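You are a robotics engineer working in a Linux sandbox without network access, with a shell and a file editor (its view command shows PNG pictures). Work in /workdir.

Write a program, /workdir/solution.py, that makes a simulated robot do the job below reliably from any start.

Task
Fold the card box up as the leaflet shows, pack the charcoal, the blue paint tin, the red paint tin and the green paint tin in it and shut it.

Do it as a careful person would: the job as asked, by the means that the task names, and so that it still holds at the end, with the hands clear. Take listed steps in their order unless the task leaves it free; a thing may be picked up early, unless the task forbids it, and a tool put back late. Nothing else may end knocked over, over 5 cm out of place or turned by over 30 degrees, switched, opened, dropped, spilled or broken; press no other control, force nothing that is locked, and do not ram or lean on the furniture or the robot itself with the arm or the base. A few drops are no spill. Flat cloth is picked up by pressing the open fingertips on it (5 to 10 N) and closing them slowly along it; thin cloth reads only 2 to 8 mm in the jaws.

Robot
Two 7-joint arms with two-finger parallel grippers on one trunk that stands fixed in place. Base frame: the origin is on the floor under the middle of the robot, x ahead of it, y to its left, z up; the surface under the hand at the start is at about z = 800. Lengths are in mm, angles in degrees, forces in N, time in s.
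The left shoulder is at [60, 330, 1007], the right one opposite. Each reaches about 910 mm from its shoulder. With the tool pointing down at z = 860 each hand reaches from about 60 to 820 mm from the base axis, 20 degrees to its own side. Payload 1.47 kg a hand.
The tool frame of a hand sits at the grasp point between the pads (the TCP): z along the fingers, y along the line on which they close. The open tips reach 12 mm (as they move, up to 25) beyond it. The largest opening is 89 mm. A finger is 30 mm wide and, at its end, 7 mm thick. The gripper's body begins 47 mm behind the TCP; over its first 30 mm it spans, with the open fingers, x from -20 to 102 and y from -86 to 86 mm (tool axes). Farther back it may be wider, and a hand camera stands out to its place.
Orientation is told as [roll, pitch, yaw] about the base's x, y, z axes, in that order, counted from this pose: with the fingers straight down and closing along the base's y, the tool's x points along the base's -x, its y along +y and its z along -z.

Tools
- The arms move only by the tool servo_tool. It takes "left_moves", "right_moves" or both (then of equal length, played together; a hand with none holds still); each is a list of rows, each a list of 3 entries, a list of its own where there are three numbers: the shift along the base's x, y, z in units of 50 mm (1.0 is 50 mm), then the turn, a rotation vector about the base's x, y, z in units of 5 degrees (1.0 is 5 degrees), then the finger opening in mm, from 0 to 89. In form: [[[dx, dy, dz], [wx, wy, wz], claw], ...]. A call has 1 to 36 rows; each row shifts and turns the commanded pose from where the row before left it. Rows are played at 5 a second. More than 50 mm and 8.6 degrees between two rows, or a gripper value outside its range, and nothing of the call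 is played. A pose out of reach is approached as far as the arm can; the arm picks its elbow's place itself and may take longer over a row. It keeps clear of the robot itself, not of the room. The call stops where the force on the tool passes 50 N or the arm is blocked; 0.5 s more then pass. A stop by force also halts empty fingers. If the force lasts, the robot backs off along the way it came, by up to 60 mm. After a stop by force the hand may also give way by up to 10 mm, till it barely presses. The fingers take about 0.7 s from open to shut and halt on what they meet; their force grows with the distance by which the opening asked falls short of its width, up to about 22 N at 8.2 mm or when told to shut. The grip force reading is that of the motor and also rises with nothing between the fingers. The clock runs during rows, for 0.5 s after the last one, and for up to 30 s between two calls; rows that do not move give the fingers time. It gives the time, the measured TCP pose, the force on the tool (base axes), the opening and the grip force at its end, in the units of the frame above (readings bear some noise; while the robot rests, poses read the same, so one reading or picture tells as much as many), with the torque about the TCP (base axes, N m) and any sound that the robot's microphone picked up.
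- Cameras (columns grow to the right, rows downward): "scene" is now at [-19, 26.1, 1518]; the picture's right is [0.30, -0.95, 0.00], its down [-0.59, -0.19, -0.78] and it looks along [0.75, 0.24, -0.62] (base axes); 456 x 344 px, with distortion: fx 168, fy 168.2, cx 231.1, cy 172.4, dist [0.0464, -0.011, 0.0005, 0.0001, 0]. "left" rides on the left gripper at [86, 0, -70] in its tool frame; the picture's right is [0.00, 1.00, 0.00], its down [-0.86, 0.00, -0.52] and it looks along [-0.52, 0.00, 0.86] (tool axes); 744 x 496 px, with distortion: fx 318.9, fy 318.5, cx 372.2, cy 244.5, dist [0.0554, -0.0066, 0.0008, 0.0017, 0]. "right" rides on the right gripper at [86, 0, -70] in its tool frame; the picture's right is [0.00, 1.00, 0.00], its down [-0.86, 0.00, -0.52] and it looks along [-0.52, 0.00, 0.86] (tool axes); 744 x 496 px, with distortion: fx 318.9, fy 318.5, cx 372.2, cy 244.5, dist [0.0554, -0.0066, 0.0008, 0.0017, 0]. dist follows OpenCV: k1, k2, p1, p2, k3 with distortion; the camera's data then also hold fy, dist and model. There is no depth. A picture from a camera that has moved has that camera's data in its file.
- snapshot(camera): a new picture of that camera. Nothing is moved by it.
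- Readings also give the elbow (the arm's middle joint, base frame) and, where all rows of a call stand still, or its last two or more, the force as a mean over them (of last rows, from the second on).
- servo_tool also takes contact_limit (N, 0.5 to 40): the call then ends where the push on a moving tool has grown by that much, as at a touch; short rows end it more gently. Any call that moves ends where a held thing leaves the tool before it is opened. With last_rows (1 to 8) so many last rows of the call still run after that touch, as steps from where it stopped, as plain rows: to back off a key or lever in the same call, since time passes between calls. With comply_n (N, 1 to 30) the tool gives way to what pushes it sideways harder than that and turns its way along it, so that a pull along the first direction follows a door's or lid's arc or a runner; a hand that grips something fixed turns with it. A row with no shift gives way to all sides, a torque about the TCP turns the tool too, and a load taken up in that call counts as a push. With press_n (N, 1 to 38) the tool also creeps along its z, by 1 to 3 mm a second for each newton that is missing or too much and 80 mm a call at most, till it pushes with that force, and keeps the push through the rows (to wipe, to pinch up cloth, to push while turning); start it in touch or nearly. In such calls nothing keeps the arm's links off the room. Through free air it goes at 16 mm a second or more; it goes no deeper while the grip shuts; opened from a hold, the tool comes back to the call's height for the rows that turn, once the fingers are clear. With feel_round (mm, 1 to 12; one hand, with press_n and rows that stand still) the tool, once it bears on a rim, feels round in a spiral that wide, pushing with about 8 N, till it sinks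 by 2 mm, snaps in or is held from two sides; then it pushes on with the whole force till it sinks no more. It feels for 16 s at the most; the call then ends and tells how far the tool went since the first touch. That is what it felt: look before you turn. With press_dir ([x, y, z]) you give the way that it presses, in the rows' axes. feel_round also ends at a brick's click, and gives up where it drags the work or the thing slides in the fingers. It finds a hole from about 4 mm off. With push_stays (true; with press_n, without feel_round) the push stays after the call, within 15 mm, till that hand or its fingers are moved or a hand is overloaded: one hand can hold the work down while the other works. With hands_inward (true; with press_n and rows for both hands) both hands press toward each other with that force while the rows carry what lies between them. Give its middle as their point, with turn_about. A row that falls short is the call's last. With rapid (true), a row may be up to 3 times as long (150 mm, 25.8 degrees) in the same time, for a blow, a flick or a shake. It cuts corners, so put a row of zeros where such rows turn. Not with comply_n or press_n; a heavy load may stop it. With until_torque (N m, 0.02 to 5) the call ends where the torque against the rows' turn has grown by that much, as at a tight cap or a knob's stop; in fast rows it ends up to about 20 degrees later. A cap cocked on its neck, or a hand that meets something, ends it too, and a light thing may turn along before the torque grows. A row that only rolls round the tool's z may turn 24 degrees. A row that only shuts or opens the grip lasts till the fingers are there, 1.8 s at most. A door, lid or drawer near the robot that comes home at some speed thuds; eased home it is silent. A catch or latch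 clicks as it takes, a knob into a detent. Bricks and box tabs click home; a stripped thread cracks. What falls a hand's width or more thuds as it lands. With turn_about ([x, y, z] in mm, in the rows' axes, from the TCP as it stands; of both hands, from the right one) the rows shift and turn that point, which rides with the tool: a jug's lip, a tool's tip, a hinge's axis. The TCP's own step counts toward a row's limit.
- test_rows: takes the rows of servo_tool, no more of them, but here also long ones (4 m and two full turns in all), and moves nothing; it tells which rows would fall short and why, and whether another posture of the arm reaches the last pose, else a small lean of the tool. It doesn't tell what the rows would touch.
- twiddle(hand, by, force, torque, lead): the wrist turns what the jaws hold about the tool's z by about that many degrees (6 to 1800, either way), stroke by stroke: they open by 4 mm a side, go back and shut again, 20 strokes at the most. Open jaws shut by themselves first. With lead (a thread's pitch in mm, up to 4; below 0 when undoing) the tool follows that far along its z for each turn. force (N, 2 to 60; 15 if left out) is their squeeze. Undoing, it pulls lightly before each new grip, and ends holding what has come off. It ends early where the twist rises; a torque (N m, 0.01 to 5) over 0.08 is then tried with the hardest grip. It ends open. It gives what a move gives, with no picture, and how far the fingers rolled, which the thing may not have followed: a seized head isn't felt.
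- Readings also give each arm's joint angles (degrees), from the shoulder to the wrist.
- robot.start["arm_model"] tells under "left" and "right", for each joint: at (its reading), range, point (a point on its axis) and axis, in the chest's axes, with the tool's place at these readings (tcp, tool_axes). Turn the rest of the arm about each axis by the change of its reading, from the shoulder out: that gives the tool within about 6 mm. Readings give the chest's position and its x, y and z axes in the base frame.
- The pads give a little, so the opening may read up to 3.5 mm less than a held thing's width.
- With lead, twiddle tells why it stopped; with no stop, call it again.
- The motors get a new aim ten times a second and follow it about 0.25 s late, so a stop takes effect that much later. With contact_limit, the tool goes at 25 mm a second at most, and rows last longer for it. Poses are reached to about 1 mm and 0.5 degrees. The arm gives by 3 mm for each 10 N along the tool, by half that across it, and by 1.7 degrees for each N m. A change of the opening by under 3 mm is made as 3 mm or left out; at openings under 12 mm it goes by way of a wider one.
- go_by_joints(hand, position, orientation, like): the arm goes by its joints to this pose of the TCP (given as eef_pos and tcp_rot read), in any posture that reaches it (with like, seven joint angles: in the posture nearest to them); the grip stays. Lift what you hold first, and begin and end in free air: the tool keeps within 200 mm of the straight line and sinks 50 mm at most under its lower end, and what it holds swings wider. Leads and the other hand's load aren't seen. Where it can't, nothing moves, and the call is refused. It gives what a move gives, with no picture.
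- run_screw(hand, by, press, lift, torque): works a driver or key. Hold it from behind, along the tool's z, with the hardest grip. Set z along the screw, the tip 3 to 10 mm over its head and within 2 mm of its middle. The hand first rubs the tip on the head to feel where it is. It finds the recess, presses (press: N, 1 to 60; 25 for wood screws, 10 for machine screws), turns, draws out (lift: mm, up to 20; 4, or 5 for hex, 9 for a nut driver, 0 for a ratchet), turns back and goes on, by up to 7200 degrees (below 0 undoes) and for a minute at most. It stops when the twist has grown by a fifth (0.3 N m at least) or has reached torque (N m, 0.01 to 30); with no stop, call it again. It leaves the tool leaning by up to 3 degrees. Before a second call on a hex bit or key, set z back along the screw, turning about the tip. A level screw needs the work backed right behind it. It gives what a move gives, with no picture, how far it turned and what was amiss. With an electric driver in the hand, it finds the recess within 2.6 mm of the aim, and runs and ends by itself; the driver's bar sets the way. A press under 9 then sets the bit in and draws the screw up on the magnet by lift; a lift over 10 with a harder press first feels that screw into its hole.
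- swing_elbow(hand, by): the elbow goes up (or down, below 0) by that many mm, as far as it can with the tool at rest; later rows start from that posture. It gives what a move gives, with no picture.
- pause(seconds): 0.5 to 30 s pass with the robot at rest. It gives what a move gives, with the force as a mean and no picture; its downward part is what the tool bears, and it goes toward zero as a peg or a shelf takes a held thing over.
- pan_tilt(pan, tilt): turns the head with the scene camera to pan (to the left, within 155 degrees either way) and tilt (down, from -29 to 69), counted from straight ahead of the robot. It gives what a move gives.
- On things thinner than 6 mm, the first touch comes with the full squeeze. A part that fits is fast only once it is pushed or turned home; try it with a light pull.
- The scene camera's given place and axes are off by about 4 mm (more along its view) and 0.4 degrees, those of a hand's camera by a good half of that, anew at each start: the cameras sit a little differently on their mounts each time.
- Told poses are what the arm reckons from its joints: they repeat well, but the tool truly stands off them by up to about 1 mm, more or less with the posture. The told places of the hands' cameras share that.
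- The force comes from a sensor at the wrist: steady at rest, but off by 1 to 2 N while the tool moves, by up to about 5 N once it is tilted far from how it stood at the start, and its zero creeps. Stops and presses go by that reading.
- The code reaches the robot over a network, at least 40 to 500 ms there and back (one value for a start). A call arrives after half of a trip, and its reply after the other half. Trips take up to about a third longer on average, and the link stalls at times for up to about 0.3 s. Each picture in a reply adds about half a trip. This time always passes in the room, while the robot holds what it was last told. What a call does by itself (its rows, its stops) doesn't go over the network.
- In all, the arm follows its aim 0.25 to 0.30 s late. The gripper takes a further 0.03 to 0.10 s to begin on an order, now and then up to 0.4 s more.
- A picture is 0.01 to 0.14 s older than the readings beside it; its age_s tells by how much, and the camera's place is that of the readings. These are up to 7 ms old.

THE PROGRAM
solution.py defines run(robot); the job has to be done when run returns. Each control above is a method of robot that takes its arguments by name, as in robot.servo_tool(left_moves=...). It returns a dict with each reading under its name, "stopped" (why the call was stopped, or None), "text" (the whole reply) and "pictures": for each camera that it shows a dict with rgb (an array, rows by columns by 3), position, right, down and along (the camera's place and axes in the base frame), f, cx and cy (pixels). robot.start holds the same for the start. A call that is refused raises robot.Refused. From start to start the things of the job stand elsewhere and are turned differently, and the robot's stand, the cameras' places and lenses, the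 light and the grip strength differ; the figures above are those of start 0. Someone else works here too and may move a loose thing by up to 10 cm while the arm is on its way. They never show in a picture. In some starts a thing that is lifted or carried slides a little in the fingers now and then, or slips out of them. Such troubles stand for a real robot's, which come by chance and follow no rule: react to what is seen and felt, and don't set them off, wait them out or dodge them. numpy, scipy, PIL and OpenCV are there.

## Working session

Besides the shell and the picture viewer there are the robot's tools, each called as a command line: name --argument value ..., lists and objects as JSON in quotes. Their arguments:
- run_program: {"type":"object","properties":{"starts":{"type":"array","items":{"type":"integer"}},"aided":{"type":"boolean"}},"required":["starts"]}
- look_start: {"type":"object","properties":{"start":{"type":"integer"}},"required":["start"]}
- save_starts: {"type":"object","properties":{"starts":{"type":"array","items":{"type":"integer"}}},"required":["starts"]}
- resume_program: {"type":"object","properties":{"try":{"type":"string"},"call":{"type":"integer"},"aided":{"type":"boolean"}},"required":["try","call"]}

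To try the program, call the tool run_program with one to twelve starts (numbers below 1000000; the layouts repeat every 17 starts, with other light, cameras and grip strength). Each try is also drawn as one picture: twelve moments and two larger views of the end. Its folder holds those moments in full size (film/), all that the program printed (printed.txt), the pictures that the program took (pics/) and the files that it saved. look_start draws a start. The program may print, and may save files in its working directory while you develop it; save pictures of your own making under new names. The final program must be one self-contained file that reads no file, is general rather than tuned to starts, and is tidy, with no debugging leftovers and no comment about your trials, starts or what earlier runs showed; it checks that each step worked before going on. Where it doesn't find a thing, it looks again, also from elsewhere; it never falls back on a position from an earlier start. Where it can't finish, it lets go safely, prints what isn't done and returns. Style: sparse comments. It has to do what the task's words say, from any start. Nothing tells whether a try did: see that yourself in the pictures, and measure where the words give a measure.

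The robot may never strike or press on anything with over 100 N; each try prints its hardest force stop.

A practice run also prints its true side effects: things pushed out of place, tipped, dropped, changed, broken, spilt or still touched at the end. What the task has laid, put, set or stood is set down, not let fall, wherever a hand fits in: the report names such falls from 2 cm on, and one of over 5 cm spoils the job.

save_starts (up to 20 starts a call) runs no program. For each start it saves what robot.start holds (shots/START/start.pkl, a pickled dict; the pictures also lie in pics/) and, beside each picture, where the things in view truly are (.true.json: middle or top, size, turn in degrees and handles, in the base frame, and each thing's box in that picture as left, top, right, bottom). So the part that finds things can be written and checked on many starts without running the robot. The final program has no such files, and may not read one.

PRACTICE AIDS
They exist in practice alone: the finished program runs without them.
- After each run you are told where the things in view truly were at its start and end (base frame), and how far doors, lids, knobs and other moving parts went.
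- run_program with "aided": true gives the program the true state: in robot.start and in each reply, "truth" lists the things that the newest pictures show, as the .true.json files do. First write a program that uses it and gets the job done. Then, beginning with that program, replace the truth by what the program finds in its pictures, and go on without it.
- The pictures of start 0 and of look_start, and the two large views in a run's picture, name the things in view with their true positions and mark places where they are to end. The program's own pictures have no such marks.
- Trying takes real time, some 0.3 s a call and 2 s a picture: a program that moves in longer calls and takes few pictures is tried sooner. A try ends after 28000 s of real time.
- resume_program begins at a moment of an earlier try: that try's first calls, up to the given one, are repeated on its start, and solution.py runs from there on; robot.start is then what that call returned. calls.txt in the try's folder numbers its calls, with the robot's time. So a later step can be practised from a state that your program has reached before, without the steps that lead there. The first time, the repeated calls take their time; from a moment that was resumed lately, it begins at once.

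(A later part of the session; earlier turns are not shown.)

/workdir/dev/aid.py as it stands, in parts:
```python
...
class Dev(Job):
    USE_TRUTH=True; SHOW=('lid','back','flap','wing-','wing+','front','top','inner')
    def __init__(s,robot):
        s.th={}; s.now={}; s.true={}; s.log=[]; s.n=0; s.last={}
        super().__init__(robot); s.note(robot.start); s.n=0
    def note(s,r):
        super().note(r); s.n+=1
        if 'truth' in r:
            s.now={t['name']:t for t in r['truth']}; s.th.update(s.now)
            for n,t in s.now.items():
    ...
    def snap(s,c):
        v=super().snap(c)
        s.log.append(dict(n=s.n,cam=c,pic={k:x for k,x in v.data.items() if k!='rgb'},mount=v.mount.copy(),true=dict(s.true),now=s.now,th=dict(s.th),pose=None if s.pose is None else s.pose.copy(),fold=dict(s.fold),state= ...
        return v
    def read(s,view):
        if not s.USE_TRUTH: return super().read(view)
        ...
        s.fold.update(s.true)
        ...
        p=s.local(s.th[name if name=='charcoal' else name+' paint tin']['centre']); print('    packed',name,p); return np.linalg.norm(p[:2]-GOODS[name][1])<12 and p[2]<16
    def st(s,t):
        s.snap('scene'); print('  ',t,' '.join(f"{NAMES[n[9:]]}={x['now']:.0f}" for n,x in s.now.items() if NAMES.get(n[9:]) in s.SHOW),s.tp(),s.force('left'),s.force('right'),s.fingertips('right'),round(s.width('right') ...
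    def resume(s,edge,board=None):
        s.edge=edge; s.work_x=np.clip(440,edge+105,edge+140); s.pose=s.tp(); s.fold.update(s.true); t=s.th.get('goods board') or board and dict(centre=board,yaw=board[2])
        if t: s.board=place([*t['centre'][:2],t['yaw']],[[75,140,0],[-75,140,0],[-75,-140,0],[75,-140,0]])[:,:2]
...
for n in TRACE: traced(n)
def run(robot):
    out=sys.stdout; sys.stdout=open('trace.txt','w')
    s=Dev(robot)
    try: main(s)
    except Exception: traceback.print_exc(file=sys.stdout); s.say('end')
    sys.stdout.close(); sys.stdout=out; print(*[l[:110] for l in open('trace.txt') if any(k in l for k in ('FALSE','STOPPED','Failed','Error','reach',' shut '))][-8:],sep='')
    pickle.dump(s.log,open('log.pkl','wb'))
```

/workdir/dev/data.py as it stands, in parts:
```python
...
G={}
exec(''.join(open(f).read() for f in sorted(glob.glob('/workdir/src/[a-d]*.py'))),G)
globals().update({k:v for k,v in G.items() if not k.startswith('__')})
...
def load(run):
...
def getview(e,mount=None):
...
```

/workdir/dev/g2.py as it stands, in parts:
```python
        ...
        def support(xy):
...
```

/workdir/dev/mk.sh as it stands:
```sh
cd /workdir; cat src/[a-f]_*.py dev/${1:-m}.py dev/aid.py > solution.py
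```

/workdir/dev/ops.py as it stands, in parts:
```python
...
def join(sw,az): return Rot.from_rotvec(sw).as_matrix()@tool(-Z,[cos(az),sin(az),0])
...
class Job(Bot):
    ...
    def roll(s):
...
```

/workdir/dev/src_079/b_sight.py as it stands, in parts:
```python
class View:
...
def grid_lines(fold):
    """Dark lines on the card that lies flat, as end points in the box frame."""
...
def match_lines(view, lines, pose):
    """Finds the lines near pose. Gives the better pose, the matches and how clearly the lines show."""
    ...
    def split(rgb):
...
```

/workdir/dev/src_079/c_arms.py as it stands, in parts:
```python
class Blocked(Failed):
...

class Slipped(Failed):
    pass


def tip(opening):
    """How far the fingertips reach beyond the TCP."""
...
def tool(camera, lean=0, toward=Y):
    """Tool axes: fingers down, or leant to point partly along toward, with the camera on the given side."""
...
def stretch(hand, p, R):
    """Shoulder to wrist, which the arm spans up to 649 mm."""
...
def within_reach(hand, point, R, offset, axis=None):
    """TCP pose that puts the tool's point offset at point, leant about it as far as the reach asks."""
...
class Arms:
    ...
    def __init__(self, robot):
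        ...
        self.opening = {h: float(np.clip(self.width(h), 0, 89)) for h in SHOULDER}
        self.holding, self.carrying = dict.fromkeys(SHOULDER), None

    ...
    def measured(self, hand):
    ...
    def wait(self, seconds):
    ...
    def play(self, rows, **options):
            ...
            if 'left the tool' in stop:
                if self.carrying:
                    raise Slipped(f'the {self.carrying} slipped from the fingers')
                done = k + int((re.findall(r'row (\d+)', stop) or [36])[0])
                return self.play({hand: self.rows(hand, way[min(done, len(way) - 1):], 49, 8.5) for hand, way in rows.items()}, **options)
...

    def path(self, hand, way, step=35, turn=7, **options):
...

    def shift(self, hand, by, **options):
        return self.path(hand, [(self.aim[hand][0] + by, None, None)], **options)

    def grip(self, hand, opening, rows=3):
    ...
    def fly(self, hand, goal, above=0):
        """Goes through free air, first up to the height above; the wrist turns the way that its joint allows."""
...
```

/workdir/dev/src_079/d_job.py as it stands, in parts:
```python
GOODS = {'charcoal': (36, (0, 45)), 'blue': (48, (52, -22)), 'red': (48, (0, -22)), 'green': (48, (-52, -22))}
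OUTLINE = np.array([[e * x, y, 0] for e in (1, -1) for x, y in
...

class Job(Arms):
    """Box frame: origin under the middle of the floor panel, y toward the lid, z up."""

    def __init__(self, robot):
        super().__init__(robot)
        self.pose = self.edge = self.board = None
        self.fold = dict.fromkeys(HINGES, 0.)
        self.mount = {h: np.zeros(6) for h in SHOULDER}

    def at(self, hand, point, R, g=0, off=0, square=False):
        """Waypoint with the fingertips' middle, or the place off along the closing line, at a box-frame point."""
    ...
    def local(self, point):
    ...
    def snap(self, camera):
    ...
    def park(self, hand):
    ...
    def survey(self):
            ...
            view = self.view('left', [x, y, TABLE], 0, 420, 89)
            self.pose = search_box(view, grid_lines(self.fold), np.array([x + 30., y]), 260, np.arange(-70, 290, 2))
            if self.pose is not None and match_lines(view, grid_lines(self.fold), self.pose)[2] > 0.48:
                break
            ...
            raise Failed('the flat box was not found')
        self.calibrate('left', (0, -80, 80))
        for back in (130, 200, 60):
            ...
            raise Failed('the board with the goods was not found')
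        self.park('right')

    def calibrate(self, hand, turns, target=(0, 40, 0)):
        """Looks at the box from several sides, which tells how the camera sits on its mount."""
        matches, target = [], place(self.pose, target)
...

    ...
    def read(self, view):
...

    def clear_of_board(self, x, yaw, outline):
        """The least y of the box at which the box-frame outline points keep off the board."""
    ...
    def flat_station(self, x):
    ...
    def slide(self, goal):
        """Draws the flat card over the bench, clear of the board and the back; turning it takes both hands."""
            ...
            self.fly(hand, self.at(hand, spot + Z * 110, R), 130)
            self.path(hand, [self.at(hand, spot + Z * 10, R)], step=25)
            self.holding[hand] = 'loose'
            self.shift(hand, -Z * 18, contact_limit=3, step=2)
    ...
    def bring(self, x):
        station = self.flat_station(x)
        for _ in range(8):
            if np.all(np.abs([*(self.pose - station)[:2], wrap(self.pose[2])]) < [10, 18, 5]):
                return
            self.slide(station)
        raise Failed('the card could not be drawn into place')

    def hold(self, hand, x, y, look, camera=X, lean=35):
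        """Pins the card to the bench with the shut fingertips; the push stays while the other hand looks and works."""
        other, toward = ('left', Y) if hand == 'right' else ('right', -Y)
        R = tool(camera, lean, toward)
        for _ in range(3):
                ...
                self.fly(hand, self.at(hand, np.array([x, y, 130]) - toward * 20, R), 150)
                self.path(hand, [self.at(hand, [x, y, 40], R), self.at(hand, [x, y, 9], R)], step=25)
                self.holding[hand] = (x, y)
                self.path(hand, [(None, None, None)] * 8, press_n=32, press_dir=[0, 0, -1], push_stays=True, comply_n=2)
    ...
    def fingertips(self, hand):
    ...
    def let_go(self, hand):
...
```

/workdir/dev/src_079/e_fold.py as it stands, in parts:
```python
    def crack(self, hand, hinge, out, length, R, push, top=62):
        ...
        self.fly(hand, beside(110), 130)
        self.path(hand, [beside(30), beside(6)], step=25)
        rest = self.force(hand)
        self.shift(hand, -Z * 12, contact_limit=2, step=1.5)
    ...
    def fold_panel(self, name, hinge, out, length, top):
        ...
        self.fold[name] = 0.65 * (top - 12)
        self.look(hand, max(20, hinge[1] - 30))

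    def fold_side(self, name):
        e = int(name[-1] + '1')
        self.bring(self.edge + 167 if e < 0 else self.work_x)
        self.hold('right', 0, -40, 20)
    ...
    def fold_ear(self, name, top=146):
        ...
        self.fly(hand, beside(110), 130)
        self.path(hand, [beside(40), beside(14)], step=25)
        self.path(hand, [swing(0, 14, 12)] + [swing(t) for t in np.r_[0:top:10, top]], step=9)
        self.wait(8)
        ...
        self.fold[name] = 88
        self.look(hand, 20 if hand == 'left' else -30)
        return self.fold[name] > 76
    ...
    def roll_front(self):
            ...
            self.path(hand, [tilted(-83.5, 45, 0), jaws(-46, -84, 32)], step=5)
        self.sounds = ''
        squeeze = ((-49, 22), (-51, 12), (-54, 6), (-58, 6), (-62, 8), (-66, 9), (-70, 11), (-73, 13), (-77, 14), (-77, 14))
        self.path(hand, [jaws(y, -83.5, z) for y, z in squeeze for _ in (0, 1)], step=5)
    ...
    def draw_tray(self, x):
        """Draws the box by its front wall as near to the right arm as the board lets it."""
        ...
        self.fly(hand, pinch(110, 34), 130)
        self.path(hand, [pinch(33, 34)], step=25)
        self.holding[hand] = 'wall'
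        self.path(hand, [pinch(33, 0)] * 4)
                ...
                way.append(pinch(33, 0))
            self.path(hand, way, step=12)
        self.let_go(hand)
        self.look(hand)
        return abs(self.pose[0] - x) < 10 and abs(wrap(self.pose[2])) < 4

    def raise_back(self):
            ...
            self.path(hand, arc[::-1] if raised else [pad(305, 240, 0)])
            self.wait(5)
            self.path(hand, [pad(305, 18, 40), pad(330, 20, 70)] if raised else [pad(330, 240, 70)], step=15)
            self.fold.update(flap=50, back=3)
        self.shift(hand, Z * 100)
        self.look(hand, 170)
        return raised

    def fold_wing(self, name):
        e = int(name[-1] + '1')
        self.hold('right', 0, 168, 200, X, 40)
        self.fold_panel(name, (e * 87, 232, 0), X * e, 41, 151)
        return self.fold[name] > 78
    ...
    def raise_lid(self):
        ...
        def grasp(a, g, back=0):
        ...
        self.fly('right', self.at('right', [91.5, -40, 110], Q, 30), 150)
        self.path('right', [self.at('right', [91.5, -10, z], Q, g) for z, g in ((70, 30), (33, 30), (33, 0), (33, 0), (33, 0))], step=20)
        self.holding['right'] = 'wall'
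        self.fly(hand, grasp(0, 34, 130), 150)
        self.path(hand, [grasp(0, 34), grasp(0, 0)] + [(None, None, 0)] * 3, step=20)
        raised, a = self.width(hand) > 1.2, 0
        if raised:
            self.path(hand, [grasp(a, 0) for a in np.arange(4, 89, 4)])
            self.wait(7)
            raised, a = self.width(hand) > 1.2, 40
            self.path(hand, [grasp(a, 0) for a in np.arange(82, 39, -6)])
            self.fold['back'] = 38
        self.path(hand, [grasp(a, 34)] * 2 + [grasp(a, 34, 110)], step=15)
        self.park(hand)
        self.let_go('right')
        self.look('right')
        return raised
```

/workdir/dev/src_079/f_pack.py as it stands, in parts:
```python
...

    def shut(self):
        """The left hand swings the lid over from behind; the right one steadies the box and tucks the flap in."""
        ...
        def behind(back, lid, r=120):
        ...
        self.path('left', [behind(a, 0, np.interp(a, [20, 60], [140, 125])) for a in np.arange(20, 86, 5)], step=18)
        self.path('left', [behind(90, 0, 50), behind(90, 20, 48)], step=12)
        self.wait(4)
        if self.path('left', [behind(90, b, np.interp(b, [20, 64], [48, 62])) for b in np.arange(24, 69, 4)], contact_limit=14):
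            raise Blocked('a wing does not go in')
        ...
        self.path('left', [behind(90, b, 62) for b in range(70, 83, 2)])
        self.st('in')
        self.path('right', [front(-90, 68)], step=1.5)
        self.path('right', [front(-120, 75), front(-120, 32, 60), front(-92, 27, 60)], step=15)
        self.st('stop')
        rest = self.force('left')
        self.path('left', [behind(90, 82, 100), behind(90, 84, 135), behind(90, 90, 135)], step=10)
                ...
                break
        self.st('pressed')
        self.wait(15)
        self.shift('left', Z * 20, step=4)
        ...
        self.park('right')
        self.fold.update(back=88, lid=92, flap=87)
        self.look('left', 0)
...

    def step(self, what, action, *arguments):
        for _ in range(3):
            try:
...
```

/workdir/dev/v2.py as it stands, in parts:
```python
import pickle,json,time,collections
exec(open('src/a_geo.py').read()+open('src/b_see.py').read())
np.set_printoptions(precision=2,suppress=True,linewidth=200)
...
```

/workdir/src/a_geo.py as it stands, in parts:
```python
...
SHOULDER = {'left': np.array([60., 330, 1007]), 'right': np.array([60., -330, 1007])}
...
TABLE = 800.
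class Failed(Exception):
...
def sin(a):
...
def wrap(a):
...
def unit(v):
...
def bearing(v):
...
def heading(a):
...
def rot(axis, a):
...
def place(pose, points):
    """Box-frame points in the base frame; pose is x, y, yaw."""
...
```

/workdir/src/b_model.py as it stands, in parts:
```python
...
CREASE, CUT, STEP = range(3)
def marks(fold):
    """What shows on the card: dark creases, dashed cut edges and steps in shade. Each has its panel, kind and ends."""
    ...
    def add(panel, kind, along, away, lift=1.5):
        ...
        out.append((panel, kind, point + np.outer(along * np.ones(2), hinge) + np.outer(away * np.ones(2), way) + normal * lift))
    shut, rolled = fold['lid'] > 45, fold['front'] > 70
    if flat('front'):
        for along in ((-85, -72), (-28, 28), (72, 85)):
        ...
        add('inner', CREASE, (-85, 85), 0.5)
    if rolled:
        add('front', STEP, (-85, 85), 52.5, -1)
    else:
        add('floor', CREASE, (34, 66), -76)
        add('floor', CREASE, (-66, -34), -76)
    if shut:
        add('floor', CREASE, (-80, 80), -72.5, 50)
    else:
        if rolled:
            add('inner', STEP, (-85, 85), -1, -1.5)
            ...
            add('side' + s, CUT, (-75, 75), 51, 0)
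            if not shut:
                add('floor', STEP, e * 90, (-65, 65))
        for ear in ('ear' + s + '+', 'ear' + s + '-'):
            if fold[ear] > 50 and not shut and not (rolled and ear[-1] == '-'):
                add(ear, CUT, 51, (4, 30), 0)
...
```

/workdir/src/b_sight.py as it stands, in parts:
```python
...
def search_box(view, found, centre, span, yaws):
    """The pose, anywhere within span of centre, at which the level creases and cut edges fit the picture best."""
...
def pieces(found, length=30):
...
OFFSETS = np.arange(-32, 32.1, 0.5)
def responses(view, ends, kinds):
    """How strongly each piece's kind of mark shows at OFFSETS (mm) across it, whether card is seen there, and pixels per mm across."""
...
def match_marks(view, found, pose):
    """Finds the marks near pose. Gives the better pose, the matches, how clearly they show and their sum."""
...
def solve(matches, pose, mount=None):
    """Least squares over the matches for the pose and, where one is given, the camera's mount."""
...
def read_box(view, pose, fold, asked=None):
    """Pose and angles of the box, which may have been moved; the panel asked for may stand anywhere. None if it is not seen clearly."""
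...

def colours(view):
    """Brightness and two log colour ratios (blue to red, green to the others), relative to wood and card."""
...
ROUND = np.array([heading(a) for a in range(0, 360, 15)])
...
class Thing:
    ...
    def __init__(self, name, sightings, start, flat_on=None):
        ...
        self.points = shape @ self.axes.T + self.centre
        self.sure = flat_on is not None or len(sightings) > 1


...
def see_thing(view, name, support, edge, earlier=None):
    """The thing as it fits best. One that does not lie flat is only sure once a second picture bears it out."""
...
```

```bash
cd /workdir; python3 - <<'E'
def edit(p,*pairs):
    p='/workdir/src/'+p; s=open(p).read()
    for a,b in pairs:
        assert s.count(a)==1,(p,a,s.count(a)); s=s.replace(a,b)
    open(p,'w').write(s)
def between(p,a,b):
    s=open('/workdir/src/'+p).read(); return s[s.index(a):s.index(b)]
edit('b_model.py',("""    shut, rolled = fold['lid'] > 45, fold['front'] > 70
""","""    covered, rolled = fold['lid'] > 45, fold['front'] > 70
"""),("""    if shut:
        add('floor', CREASE, (-80, 80), -72.5, 50)
    else:
""","""    if fold['lid'] > 85:
        add('floor', CREASE, (-80, 80), -72.5, 50)
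    if not covered:
"""),("            if not shut:\n                add('floor', STEP","            if not covered:\n                add('floor', STEP"),("and not shut and not (rolled","and not covered and not (rolled"),("        if not shut:\n            add('lid'","        if not covered:\n            add('lid'"))
edit('b_sight.py',("def colours(view):",'''def lid_is_down(view, pose):
    """A lid that is down leaves a dark gap along the front wall and hides neither side wall's top."""
    gap = [('floor', CREASE, np.array([[-75, -72.5, 51.5], [75, -72.5, 51.5]]))]
    tops = [('floor', CUT, np.array([[x, -72, 52.5], [x, -12, 52.5]])) for x in (-91.5, 91.5)]
    ends, kinds = pieces(gap + tops)
    strength = responses(view, place(pose, ends), kinds)[0][:, np.abs(OFFSETS) <= 3].max(1)
    return np.sort(strength[kinds == CREASE])[1] > 8 and strength[kinds == CUT].min() > 0.5


def colours(view):'''),("        self.sure = flat_on is not None or len(sightings) > 1\n","        self.flat = flat_on is not None\n        self.sure = self.flat or len(sightings) > 1\n"))
edit('c_arms.py',("""                if self.carrying:
                    raise Slipped(f'the {self.carrying} slipped from the fingers')
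""","""                if self.carrying:
                    raise Slipped('it slipped from the fingers')
"""),("dict.fromkeys(SHOULDER), None","dict.fromkeys(SHOULDER), False"),("class Slipped(Failed):","class Slipped(Blocked):"),
("    def shift(self, hand, by",'''    def lower(self, hand, way):
        if self.path(hand, way, step=10, contact_limit=12):
            raise Blocked('something is in the way')

    def shift(self, hand, by'''))
edit('d_job.py',("GOODS = {'charcoal': (36, (0, 45)), 'blue': (48, (52, -22)), 'red': (48, (0, -22)), 'green': (48, (-52, -22))}",
"SEATS = {'charcoal': (0, 43), 'blue': (55, -22), 'red': (0, -22), 'green': (-55, -22)}"),
("        self.pose = self.edge = self.board = None\n","        self.pose = self.station = self.edge = self.board = None\n        self.goods, self.laid = {}, set()\n"),
("search_box(view, grid_lines(self.fold), np.array","search_box(view, marks(self.fold), np.array"),
("if self.pose is not None and match_lines(view, grid_lines(self.fold), self.pose)[2] > 0.48:","if match_marks(view, marks(self.fold), self.pose)[2] > 0.48:"),
(between('d_job.py','    def calibrate(','    def clear_of_board'),'''    def calibrate(self, hand, turns, y):
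        """Looks at the flat box from several sides, which tells how the camera sits on its mount."""
        matches = []
        for turn in turns * 2:
            target = place(self.pose, [0, y, 0])
            view = self.view(hand, target, bearing(target - SHOULDER[hand]) + turn, g=89)
            pose, _, clear = read_box(view, self.pose, self.fold)
            if clear > 0.45:
                matches = matches if np.linalg.norm((pose - self.pose)[:2]) < 20 else []
                matches.append(match_marks(view, marks(self.fold), pose)[1])
                self.pose = pose
            if len(matches) == len(turns):
                break
        if len(matches) > 1:
            result = solve(matches, self.pose, self.mount[hand])
            self.pose, self.mount[hand] = result[:3], result[3:]

    def look(self, hand, y=20, asked=None):
        """Finds the box again, if need be from farther off and from other sides. Gives the picture."""
        for azimuth, distance, aside in ((0, 320, 0), (0, 320, 0), (-25, 350, -20), (0, 400, 0), (30, 380, 70), (-30, 380, -70), (0, 320, 0)):
            if distance > 350:
                self.park(OTHER[hand])
            view = self.view(hand, place(self.pose, [8, y + aside, 20]), azimuth, distance)
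            pose, fold, clear = read_box(view, self.pose, self.fold, asked)
            if clear > 0.45:
                moved, self.pose, self.fold = np.linalg.norm((pose - self.pose)[:2]), pose, fold
                if moved < 30:
                    return view
        raise Failed('the box is not to be seen')

'''),
("self.calibrate('left', (0, -80, 80))","self.calibrate('left', (0, -80, 80), 40)"),
("""        station = self.flat_station(x)
        for _ in range(8):
            if np.all(np.abs([*(self.pose - station)[:2], wrap(self.pose[2])]) < [10, 18, 5]):
                return
            self.slide(station)
        raise Failed('the card could not be drawn into place')
""","""        self.station = self.flat_station(x)
        for _ in range(8):
            if np.all(np.abs([*(self.pose - self.station)[:2], wrap(self.pose[2])]) < [10, 18, 5]):
                return True
            self.slide(self.station)
        raise Blocked('the card could not be drawn into place')
"""),
("""        other, toward = ('left', Y) if hand == 'right' else ('right', -Y)
""","""        other, toward = OTHER[hand], Y if hand == 'right' else -Y
"""),
("""                self.path(hand, [self.at(hand, [x, y, 40], R), self.at(hand, [x, y, 9], R)], step=25)
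""","""                self.path(hand, [self.at(hand, np.array([x, y, 80]) - toward * 9, R)], step=25)
                self.lower(hand, [self.at(hand, [x, y, 40], R), self.at(hand, [x, y, 22], R)])
                self.path(hand, [self.at(hand, [x, y, 9], R)])
                if y > 132:
                    self.fold['back'] = 0
"""),
("""            self.path(hand, [self.at(hand, spot + Z * 10, R)], step=25)
""","""            self.path(hand, [self.at(hand, spot + Z * 70, R)], step=25)
            self.lower(hand, [self.at(hand, spot + Z * 10, R)])
"""))
edit('a_geo.py',("LENS = ","OTHER = {'left': 'right', 'right': 'left'}\nLENS = "))
edit('e_fold.py',("        self.path(hand, [beside(30), beside(6)], step=25)\n","        self.path(hand, [beside(70)], step=25)\n        self.lower(hand, [beside(30), beside(6)])\n"),
("        self.look(hand, max(20, hinge[1] - 30))","        self.look(hand, max(20, hinge[1] - 30), name)"),
("        self.path(hand, [beside(40), beside(14)], step=25)\n","        self.path(hand, [beside(70)], step=25)\n        self.lower(hand, [beside(40), beside(14)])\n"),
("        self.look(hand, 20 if hand == 'left' else -30)","        self.look(hand, 20 if hand == 'left' else -30, name)"),
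("        self.sounds = ''\n",""),
("        self.path(hand, [pinch(33, 34)], step=25)\n","        self.path(hand, [pinch(70, 34)], step=25)\n        self.lower(hand, [pinch(33, 34)])\n"),
("""            self.path(hand, way, step=12)
        self.let_go(hand)
""","""            self.path(hand, way, step=12)
            self.station = self.pose
        self.let_go(hand)
"""),
("""            self.fold.update(flap=50, back=3)
""","""        self.fold.update(flap=50 * raised, back=3 * raised)
"""),
("""        self.path('right', [self.at('right', [91.5, -10, z], Q, g) for z, g in ((70, 30), (33, 30), (33, 0), (33, 0), (33, 0))], step=20)
        self.holding['right'] = 'wall'
        self.fly(hand, grasp(0, 34, 130), 150)
        self.path(hand, [grasp(0, 34), grasp(0, 0)] + [(None, None, 0)] * 3, step=20)
        raised, a = self.width(hand) > 1.2, 0
        if raised:
            self.path(hand, [grasp(a, 0) for a in np.arange(4, 89, 4)])
            self.wait(7)
            raised, a = self.width(hand) > 1.2, 40
            self.path(hand, [grasp(a, 0) for a in np.arange(82, 39, -6)])
            self.fold['back'] = 38
""","""        self.lower('right', [self.at('right', [91.5, -10, z], Q, 30) for z in (70, 33)])
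        self.holding['right'] = 'wall'
        self.grip('right', 0)
        a = max(0, self.fold['back'] - 5)
        self.fly(hand, grasp(a, 34, 130), 150)
        self.path(hand, [grasp(a, 34), grasp(a, 0)] + [(None, None, 0)] * 3, step=20)
        if self.width(hand) > 1.2:
            self.path(hand, [grasp(t, 0) for t in np.r_[a + 4:87:4, 88]])
            self.wait(7)
            self.path(hand, [grasp(t, 0) for t in np.arange(82, 39, -6)])
            a = 40
"""),
("""        self.look('right')
        return raised
""","""        self.look('right', 50, 'back')
        return self.fold['back'] > 25
"""))
shut=between('f_pack.py','    def shut(','    def step(')
shut=shut.replace("        self.st('in')\n","").replace("        self.st('stop')\n","").replace("        self.st('pressed')\n","")
shut=shut[:shut.index("        self.fold.update(back=88")]+'''        self.wait(5)
        self.fold.update(back=88, lid=92, flap=87)
        view = self.view('left', place(self.pose, [8, 0, 20]), 0, 320)
        pose, _, clear = read_box(view, self.pose, self.fold)
        if clear > 0.45 and lid_is_down(view, pose):
            self.pose = pose
            return True
        self.fold['lid'] = 60
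        self.look('left', -60)

'''
shut=shut.replace("""        self.path('left', [behind(90, 0, 50), behind(90, 20, 48)], step=12)
""","""        near = 18 if self.fold['lid'] > 45 else 48
        self.fold['lid'] = 60
        self.path('left', [behind(90, 0, near + 2), behind(90, 20, near)], step=12)
""").replace("np.interp(b, [20, 64], [48, 62])","np.interp(b, [20, 64], [near, 62])")
open('/workdir/src/f_pack.py','w').write('''    def support(self, spot):
        """Height of what a thing would lie on there."""
        if np.all(np.abs(self.local(np.r_[spot, 0])[:2]) < [90, 80]):
            return TABLE + 3
        return TABLE + 9 * (cv2.pointPolygonTest(self.board.astype(np.float32), tuple(map(float, spot)), False) > 0)

    def see_goods(self, view, name, hint=None):
        """Notes the goods that the picture shows, and gives the one named."""
        seen = {n: see_thing(view, n, self.support, self.edge, hint if n == name else None) for n in SEATS}
        self.goods.update({n: thing for n, thing in seen.items() if thing and thing.sure})
        return seen[name]

    def find(self, name):
        """Looks for a thing where it was last, then over the board, the box and round about."""
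        last, board, hint = self.goods.pop(name, None), np.r_[self.board.mean(0), TABLE], None
        spots = [last.centre] * 2 if last else []
        spots += [board, place(self.pose, [0, -90, 0]), place(self.pose, [0, 0, 0]), board, board - Y * 130, board - X * 110, board + X * 80]
        for k, spot in enumerate(spots * 2):
            for turn in ((0, -50, 50)[k % 3], (-55, 10, -10)[k % 3]):
                try:
                    view = self.view('right', spot, bearing(spot - SHOULDER['right']) + turn, 260 if hint else 340, 89)
                except Blocked:
                    break
                hint = self.see_goods(view, name, hint)
                if not hint or hint.sure:
                    break
                spot = hint.centre
            if hint and hint.sure:
                return hint
            hint = None
        raise Failed('it is not to be seen')

    def is_packed(self, name):
        thing = self.goods.get(name)
        return name in self.laid and thing and np.all(np.abs(self.local(thing.points) - [0, 3, 16]) < [94, 81, 22])

    def clutter(self, name):
        """Points of the walls and of the other goods."""
        corners = [(-90, 78), (-90, -74), (90, -74), (90, -84), (-90, -84), (90, -74), (90, 78), (-90, 78)]
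        points = [place(self.pose, np.linspace((*a, 0), (*b, 0), 30)) for a, b in zip(corners, corners[1:])]
        points[-1] = points[-1][np.abs(self.local(points[-1])[:, 0]) > 32]
        for other, thing in self.goods.items():
            rim = cv2.convexHull(thing.points[:, :2].astype(np.float32))[:, 0]
            points += [np.linspace((*a, TABLE), (*b, TABLE), 12) for a, b in zip(rim, np.roll(rim, 1, 0)) if other != name]
        return np.concatenate(points)

    def plan_grasp(self, name):
        """The camera's side, the tool's lean, which is kept for setting down, and the room beside the thing."""
        thing = self.goods[name]
        away, around = bearing(thing.centre - SHOULDER['right']), self.clutter(name) - thing.centre
        sides = bearing(thing.axes[:, 0]) + np.array([0, 180]) if name == 'charcoal' else away + np.arange(-90, 90, 10)
        room = lambda a: np.abs(around @ heading(a + 90))[np.abs(around @ heading(a)) < 19].min(initial=99) - breadth(name) / 2
        side = min(sides, key=lambda a: abs(wrap(a - away)) + 20 * max(0, 28 - room(a)))
        camera, seat, pads = heading(side), place(self.pose, [*SEATS[name], 8]), Z * tip(breadth(name))
        for lean in range(0, 26, 2):
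            R, Q = tool(camera, lean, camera), rot(Z, self.pose[2]) @ tool(X, lean, X)
            if max(stretch('right', thing.centre + Z * 30 - R @ pads, R), stretch('right', seat - Q @ pads, Q)) < 634:
                return camera, lean, room(side)
        return camera, 0, room(side)

    def nudge(self, name):
        """Draws a thing by its top away from what crowds it, which also lays it flat if it leans or stands on edge."""
        hand, thing = 'right', self.goods[name]
        clutter = self.clutter(name)
        gap = lambda spot: np.linalg.norm((thing.points[:, None] + spot - thing.centre - clutter)[..., :2], axis=2).min()
        ways = ROUND if abs(thing.axes[2, 2]) > 0.5 else [unit(thing.axes[:, 2] * [e, e, 0]) for e in (1, -1)]
        way = max(ways, key=lambda w: sum(gap(thing.centre + w * d) for d in (8, 16, 24)))
        R = tool(heading(bearing(thing.centre - SHOULDER[hand])))
        over = lambda z: (*within_reach(hand, np.r_[thing.centre[:2], z], R, Z * tip(0)), 0)
        self.fly(hand, over(TABLE + 110), 130)
        self.path(hand, [over(thing.points[:, 2].max() + 8)], step=15)
        if self.path(hand, [over(thing.centre[2])], step=2, contact_limit=1.5):
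            self.path(hand, [(self.aim[hand][0] + way * 28, None, None)], step=4, press_n=3, press_dir=[0, 0, -1])
        self.shift(hand, Z * 90)

    def pick(self, name):
        """Takes a thing up once a look from right above shows that it still lies there. Gives the tool's lean, or None."""
        hand, width, thing = 'right', breadth(name), self.goods[name]

        def over(z, g):
            R = tool(camera, lean, camera)
            return (*within_reach(hand, thing.centre + Z * (z - 10 + 15 * sin(lean)), R, Z * tip(width)), g)
        for _ in range(4):
            camera, lean, room = self.plan_grasp(name)
            self.fly(hand, over(90, 89), 130)
            before, thing = thing, self.see_goods(self.snap(hand), name, None if thing.flat else thing)
            thing = thing if thing and thing.sure else self.find(name)
            if np.linalg.norm(thing.centre - before.centre) < 8:
                break
        camera, lean, room = self.plan_grasp(name)
        if room < 14 or abs(thing.axes[2, 2]) < 0.95:
            return self.nudge(name)
        opening = width + 2 * np.clip(room - 15, 3, 11)
        self.fly(hand, over(70, opening))
        self.lower(hand, [over(25, opening), over(3.5, opening)])
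        self.grip(hand, width - 5)
        if self.width(hand) < width - 4:
            self.grip(hand, opening)
            return self.shift(hand, Z * 90) or None
        self.carrying = True
        self.shift(hand, Z * 32, step=12)
        return lean

    def put(self, name, lean):
        hand, width, (x, y) = 'right', breadth(name), SEATS[name]
        over = lambda y, z: self.at(hand, [x, y, z + 15 * sin(lean)], tool(X, lean, X), width)[:2] + (width - 5,)
        if self.fingertips(hand)[1] < -125:
            self.fly(hand, over(-140, 48))
            self.path(hand, [over(-128, 76), over(y, 76)], step=18)
        else:
            self.fly(hand, over(y, 80), 90)
        if self.width(hand) < width - 4:
            raise Slipped('it slipped from the fingers')
        self.lower(hand, [over(y, 24)])
        self.set_down(24)
        self.laid.add(name)

    def set_down(self, depth):
        self.shift('right', -Z * depth, contact_limit=3, step=2 if depth < 30 else 5)
        self.carrying = False
        self.grip('right', self.width('right') + 8, 2)
        self.shift('right', Z * 100, step=25)

    def pack(self, name):
        if name not in self.goods:
            self.find(name)
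        if not self.is_packed(name):
            self.laid.discard(name)
            lean = self.pick(name)
            if lean is not None:
                self.put(name, lean)
            self.goods.pop(name)
            self.see_goods(self.look('right'), name)
            if name not in self.goods:
                self.find(name)
        return self.is_packed(name)

'''+shut+'''    def step(self, what, action, *arguments, tries=3):
        for _ in range(tries):
            try:
                self.keep_station()
                if action(*arguments):
                    return
            except (Blocked, self.robot.Refused) as trouble:
                print(f'{what}: {trouble}')
                self.back_off(isinstance(trouble, Slipped))
                self.park('right')
                self.look('left')
        raise Failed('it did not work')

    def keep_station(self):
        """Draws the box back if it has been moved far."""
        if self.station is not None and max(np.linalg.norm((self.pose - self.station)[:2]) / 40, abs(wrap(self.pose[2])) / 10) > 1:
            if self.fold['front'] > 70:
                self.draw_tray(self.station[0])
            elif self.fold['front'] < 8:
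                self.bring(self.station[0])

    def back_off(self, empty=False):
        self.aim = {hand: self.measured(hand) for hand in SHOULDER}
        if self.carrying and not empty:
            self.set_down(110)
        self.carrying = False
        for hand in SHOULDER:
            self.holding[hand] = 'loose' if self.aim[hand][0][2] < TABLE + 200 else None
            self.let_go(hand)

    def lay_out(self):
        self.bring(self.edge + 167)
        self.park('left')
        self.calibrate('right', (70, 0, -80), -60)
        self.park('right')
        return True

    def steps(self):
        yield 'find the box and the goods', self.survey
        yield 'draw the card into place', self.lay_out
        for name in ('side-', 'side+'):
            yield 'fold up the sides', self.fold_side, name
        for name in ('ear-+', 'ear++', 'ear+-', 'ear--'):
            yield 'fold in the ears', self.fold_ear, name
        yield 'raise the front wall', self.raise_front
        yield 'roll the inner wall into its slots', self.roll_front
        yield 'raise the back wall', lambda: self.draw_tray(self.edge + 155)
        yield 'raise the back wall', self.raise_back
        for name in ('wing-', 'wing+'):
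            yield 'fold the wings', self.fold_wing, name
        yield 'fold the flap', self.fold_flap
        yield 'stand the lid up', lambda: self.draw_tray(np.clip(470, self.edge + 110, self.edge + 155))
        yield 'stand the lid up', self.raise_lid
        for name in SEATS:
            yield f'pack the {name}' + ' paint tin' * (name != 'charcoal'), self.pack, name
        yield 'shut the lid', self.shut


''')
edit('d_job.py',("class Job(Arms):","def breadth(name):\n    return 36 if name == 'charcoal' else 48\n\n\nclass Job(Arms):"),
("        self.park('right')\n\n    def calibrate","        self.park('right')\n        return True\n\n    def calibrate"))
edit('e_fold.py',("self.bring(self.edge + 167 if e < 0 else self.work_x)","self.bring(self.edge + 167 if e < 0 else np.clip(440, self.edge + 105, self.edge + 140))"))
edit('f_pack.py',("    def step(self, what, action, *arguments, tries=3):\n        for _ in range(tries):","    def step(self, what, action, *arguments):\n        for _ in range(7 if action == self.pack else 3):"))
open('/workdir/src/g_run.py','w').write('''def run(robot):
    job = Job(robot)
    steps = list(job.steps())
    try:
        while steps:
            job.step(*steps[0])
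            steps.pop(0)
        print('The box is folded, packed and shut.')
    except Exception as trouble:
        print(f'{steps[0][0]}: {trouble}')
        print('Not done:', ', '.join(dict.fromkeys(step[0] for step in steps)))
        try:
            job.back_off()
        except (Failed, robot.Refused) as trouble:
            print('The hands may not be clear:', trouble)
''')
p='/workdir/dev/aid.py'; s=open(p).read()
a=s.index('    def read(s,view):'); b=s.index('    def st(s,t):')
s=s[:a]+'''    def look(s,hand,y=20,asked=None):
        n=s.n; v=super().look(hand,y,asked); k=sum(e['n']>n for e in s.log)
        if k>1: print('   look took',k,'FALSE')
        if asked: print('      asked',asked,s.fold[asked],'true',s.true.get(asked))
        return v
    def see_goods(s,view,name,hint=None):
        t=super().see_goods(view,name,hint); tr=s.now.get(name if name=='charcoal' else name+' paint tin')
        print('      see',name,t and (s.local(t.centre),t.flat,t.sure,round(float(t.miss),1)),t and tr and t.centre-tr['centre'],tr and tr['tilt'])
        return t
    def put(s,name,lean):
        print('      held',s.width('right'),s.state['right_gripper_force'],lean); return super().put(name,lean)
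'''+s[b:]
s=s.replace("s.work_x=np.clip(440,edge+105,edge+140); ","").replace("USE_TRUTH=True; ","")
s=s.replace("s.log.append(dict(n=s.n,cam=c,","s.log.append(dict(n=s.n,cam=c,edge=s.edge,board=s.board,")
s=s.replace("def run(robot):\n    out","def run(robot):\n    out")
open(p,'w').write(s)
open('/workdir/dev/m.py','w').write('''TRACE='survey calibrate slide crack fold_side fold_ear raise_front roll_front draw_tray raise_back fold_wing fold_flap raise_lid nudge pack shut'.split()
def main(s):
    for st in s.steps(): s.step(*st)
    print(s.mount)
''')
open('/workdir/dev/mk.sh','w').write('''cd /workdir
if [ "$1" = final ]; then cat src/[a-g]_*.py > solution.py; else cat src/[a-f]_*.py dev/${1:-m}.py dev/aid.py > solution.py; fi
python3 -c "import ast;ast.parse(open('solution.py').read())"
''')
E
sh dev/mk.sh m; python3 -m pyflakes solution.py 2>&1 | head; cat > dev/v7.py <<'E'
import sys; sys.path.insert(0,'dev')
from data import *
for run in ('053','054','055','056','057','059_start3','079_start1','079_start7','079_start10'):
    for e in load(run):
        if e['cam']!='scene' and e['tf']['lid']>30:
            v=getview(e); pose,_,c=read_box(v,e['tp']+[2,-3,0],dict(e['tf'],lid=92,back=88)); p2,_,c2=read_box(v,e['tp']+[2,-3,0],dict(e['tf'],lid=60,back=88))
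            print(run,e['i'],round(e['tf']['lid']),pose-e['tp'],round(c,2),lid_is_down(v,pose),p2-e['tp'],round(c2,2))
E
python3 dev/v7.py
```

```text
python3.13: No module named pyflakes
054 14 57 [0.1 8.1 0.6] 0.56 False [-0.1  6.8  0. ] 0.56
057 24 92 [ 0.3 -2.5 -0.3] 0.6 True [ 0.3  7.  -0.2] 0.71
059_start3 56 92 [-1.8 -1.2 -0.1] 0.58 True [-1.8  8.  -0.1] 0.71
059_start3 57 92 [-1.3 -0.4 -0.5] 0.6 True [-1.3  8.8 -0.4] 0.71
079_start1 50 93 [-0.6  1.5 -0.2] 0.69 True [-0.6 10.4 -0.1] 0.71
079_start1 51 93 [-0.4  1.1 -0.1] 0.69 True [-0.4 10.3  0.1] 0.71
079_start7 49 93 [-0.6 -1.2 -0.2] 0.79 True [-0.5  8.  -0.2] 0.71
079_start7 50 93 [-0.9  0.3 -0.7] 0.81 True [-0.8  9.6 -0.6] 0.71
079_start10 54 93 [-0.6 -1.1  0.3] 0.69 True [-0.8  8.   0.5] 0.71
079_start10 55 93 [0.  0.3 0. ] 0.69 True [0.  9.4 0.1] 0.71
```

```bash
cd /workdir; python3 - <<'E'
p='/workdir/src/b_model.py'; s=open(p).read()
s=s.replace("""        add('front', STEP, (-85, 85), 52.5, -1)
""","""        add('front', STEP, (-85, 85), 52.5, -1)
        add('inner', STEP, (-85, 85), -1, -1.5)
""").replace("""        if rolled:
            add('inner', STEP, (-85, 85), -1, -1.5)
""","")
open(p,'w').write(s)
E
python3 dev/v7.py; sh dev/mk.sh m
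```

```text
054 14 57 [0.1 8.7 0.7] 0.56 False [-0.1 -1.8 -0. ] 0.55
057 24 92 [ 0.3 -2.2 -0.3] 0.7 True [ 0.3 -1.5 -0.4] 0.53
059_start3 56 92 [-1.8 -1.  -0.1] 0.69 True [ -1.9 -14.3  -0. ] 0.62
059_start3 57 92 [-1.3 -0.2 -0.5] 0.7 True [-1.3  0.3 -0.5] 0.53
079_start1 50 93 [-0.6  1.5 -0.1] 0.77 True [-0.6  1.6 -0.1] 0.64
079_start1 51 93 [-0.4  1.3 -0. ] 0.77 True [-0.4  1.5 -0.1] 0.64
079_start7 49 93 [-0.6 -1.1 -0.2] 0.84 True [-0.6 -0.9 -0.3] 0.76
079_start7 50 93 [-0.9  0.4 -0.7] 0.85 True [-0.9  0.7 -0.7] 0.78
079_start10 54 93 [-0.6 -1.   0.4] 0.77 True [-0.6 -0.7  0.4] 0.64
079_start10 55 93 [0.  0.4 0.1] 0.77 True [0.  0.7 0.1] 0.65
```

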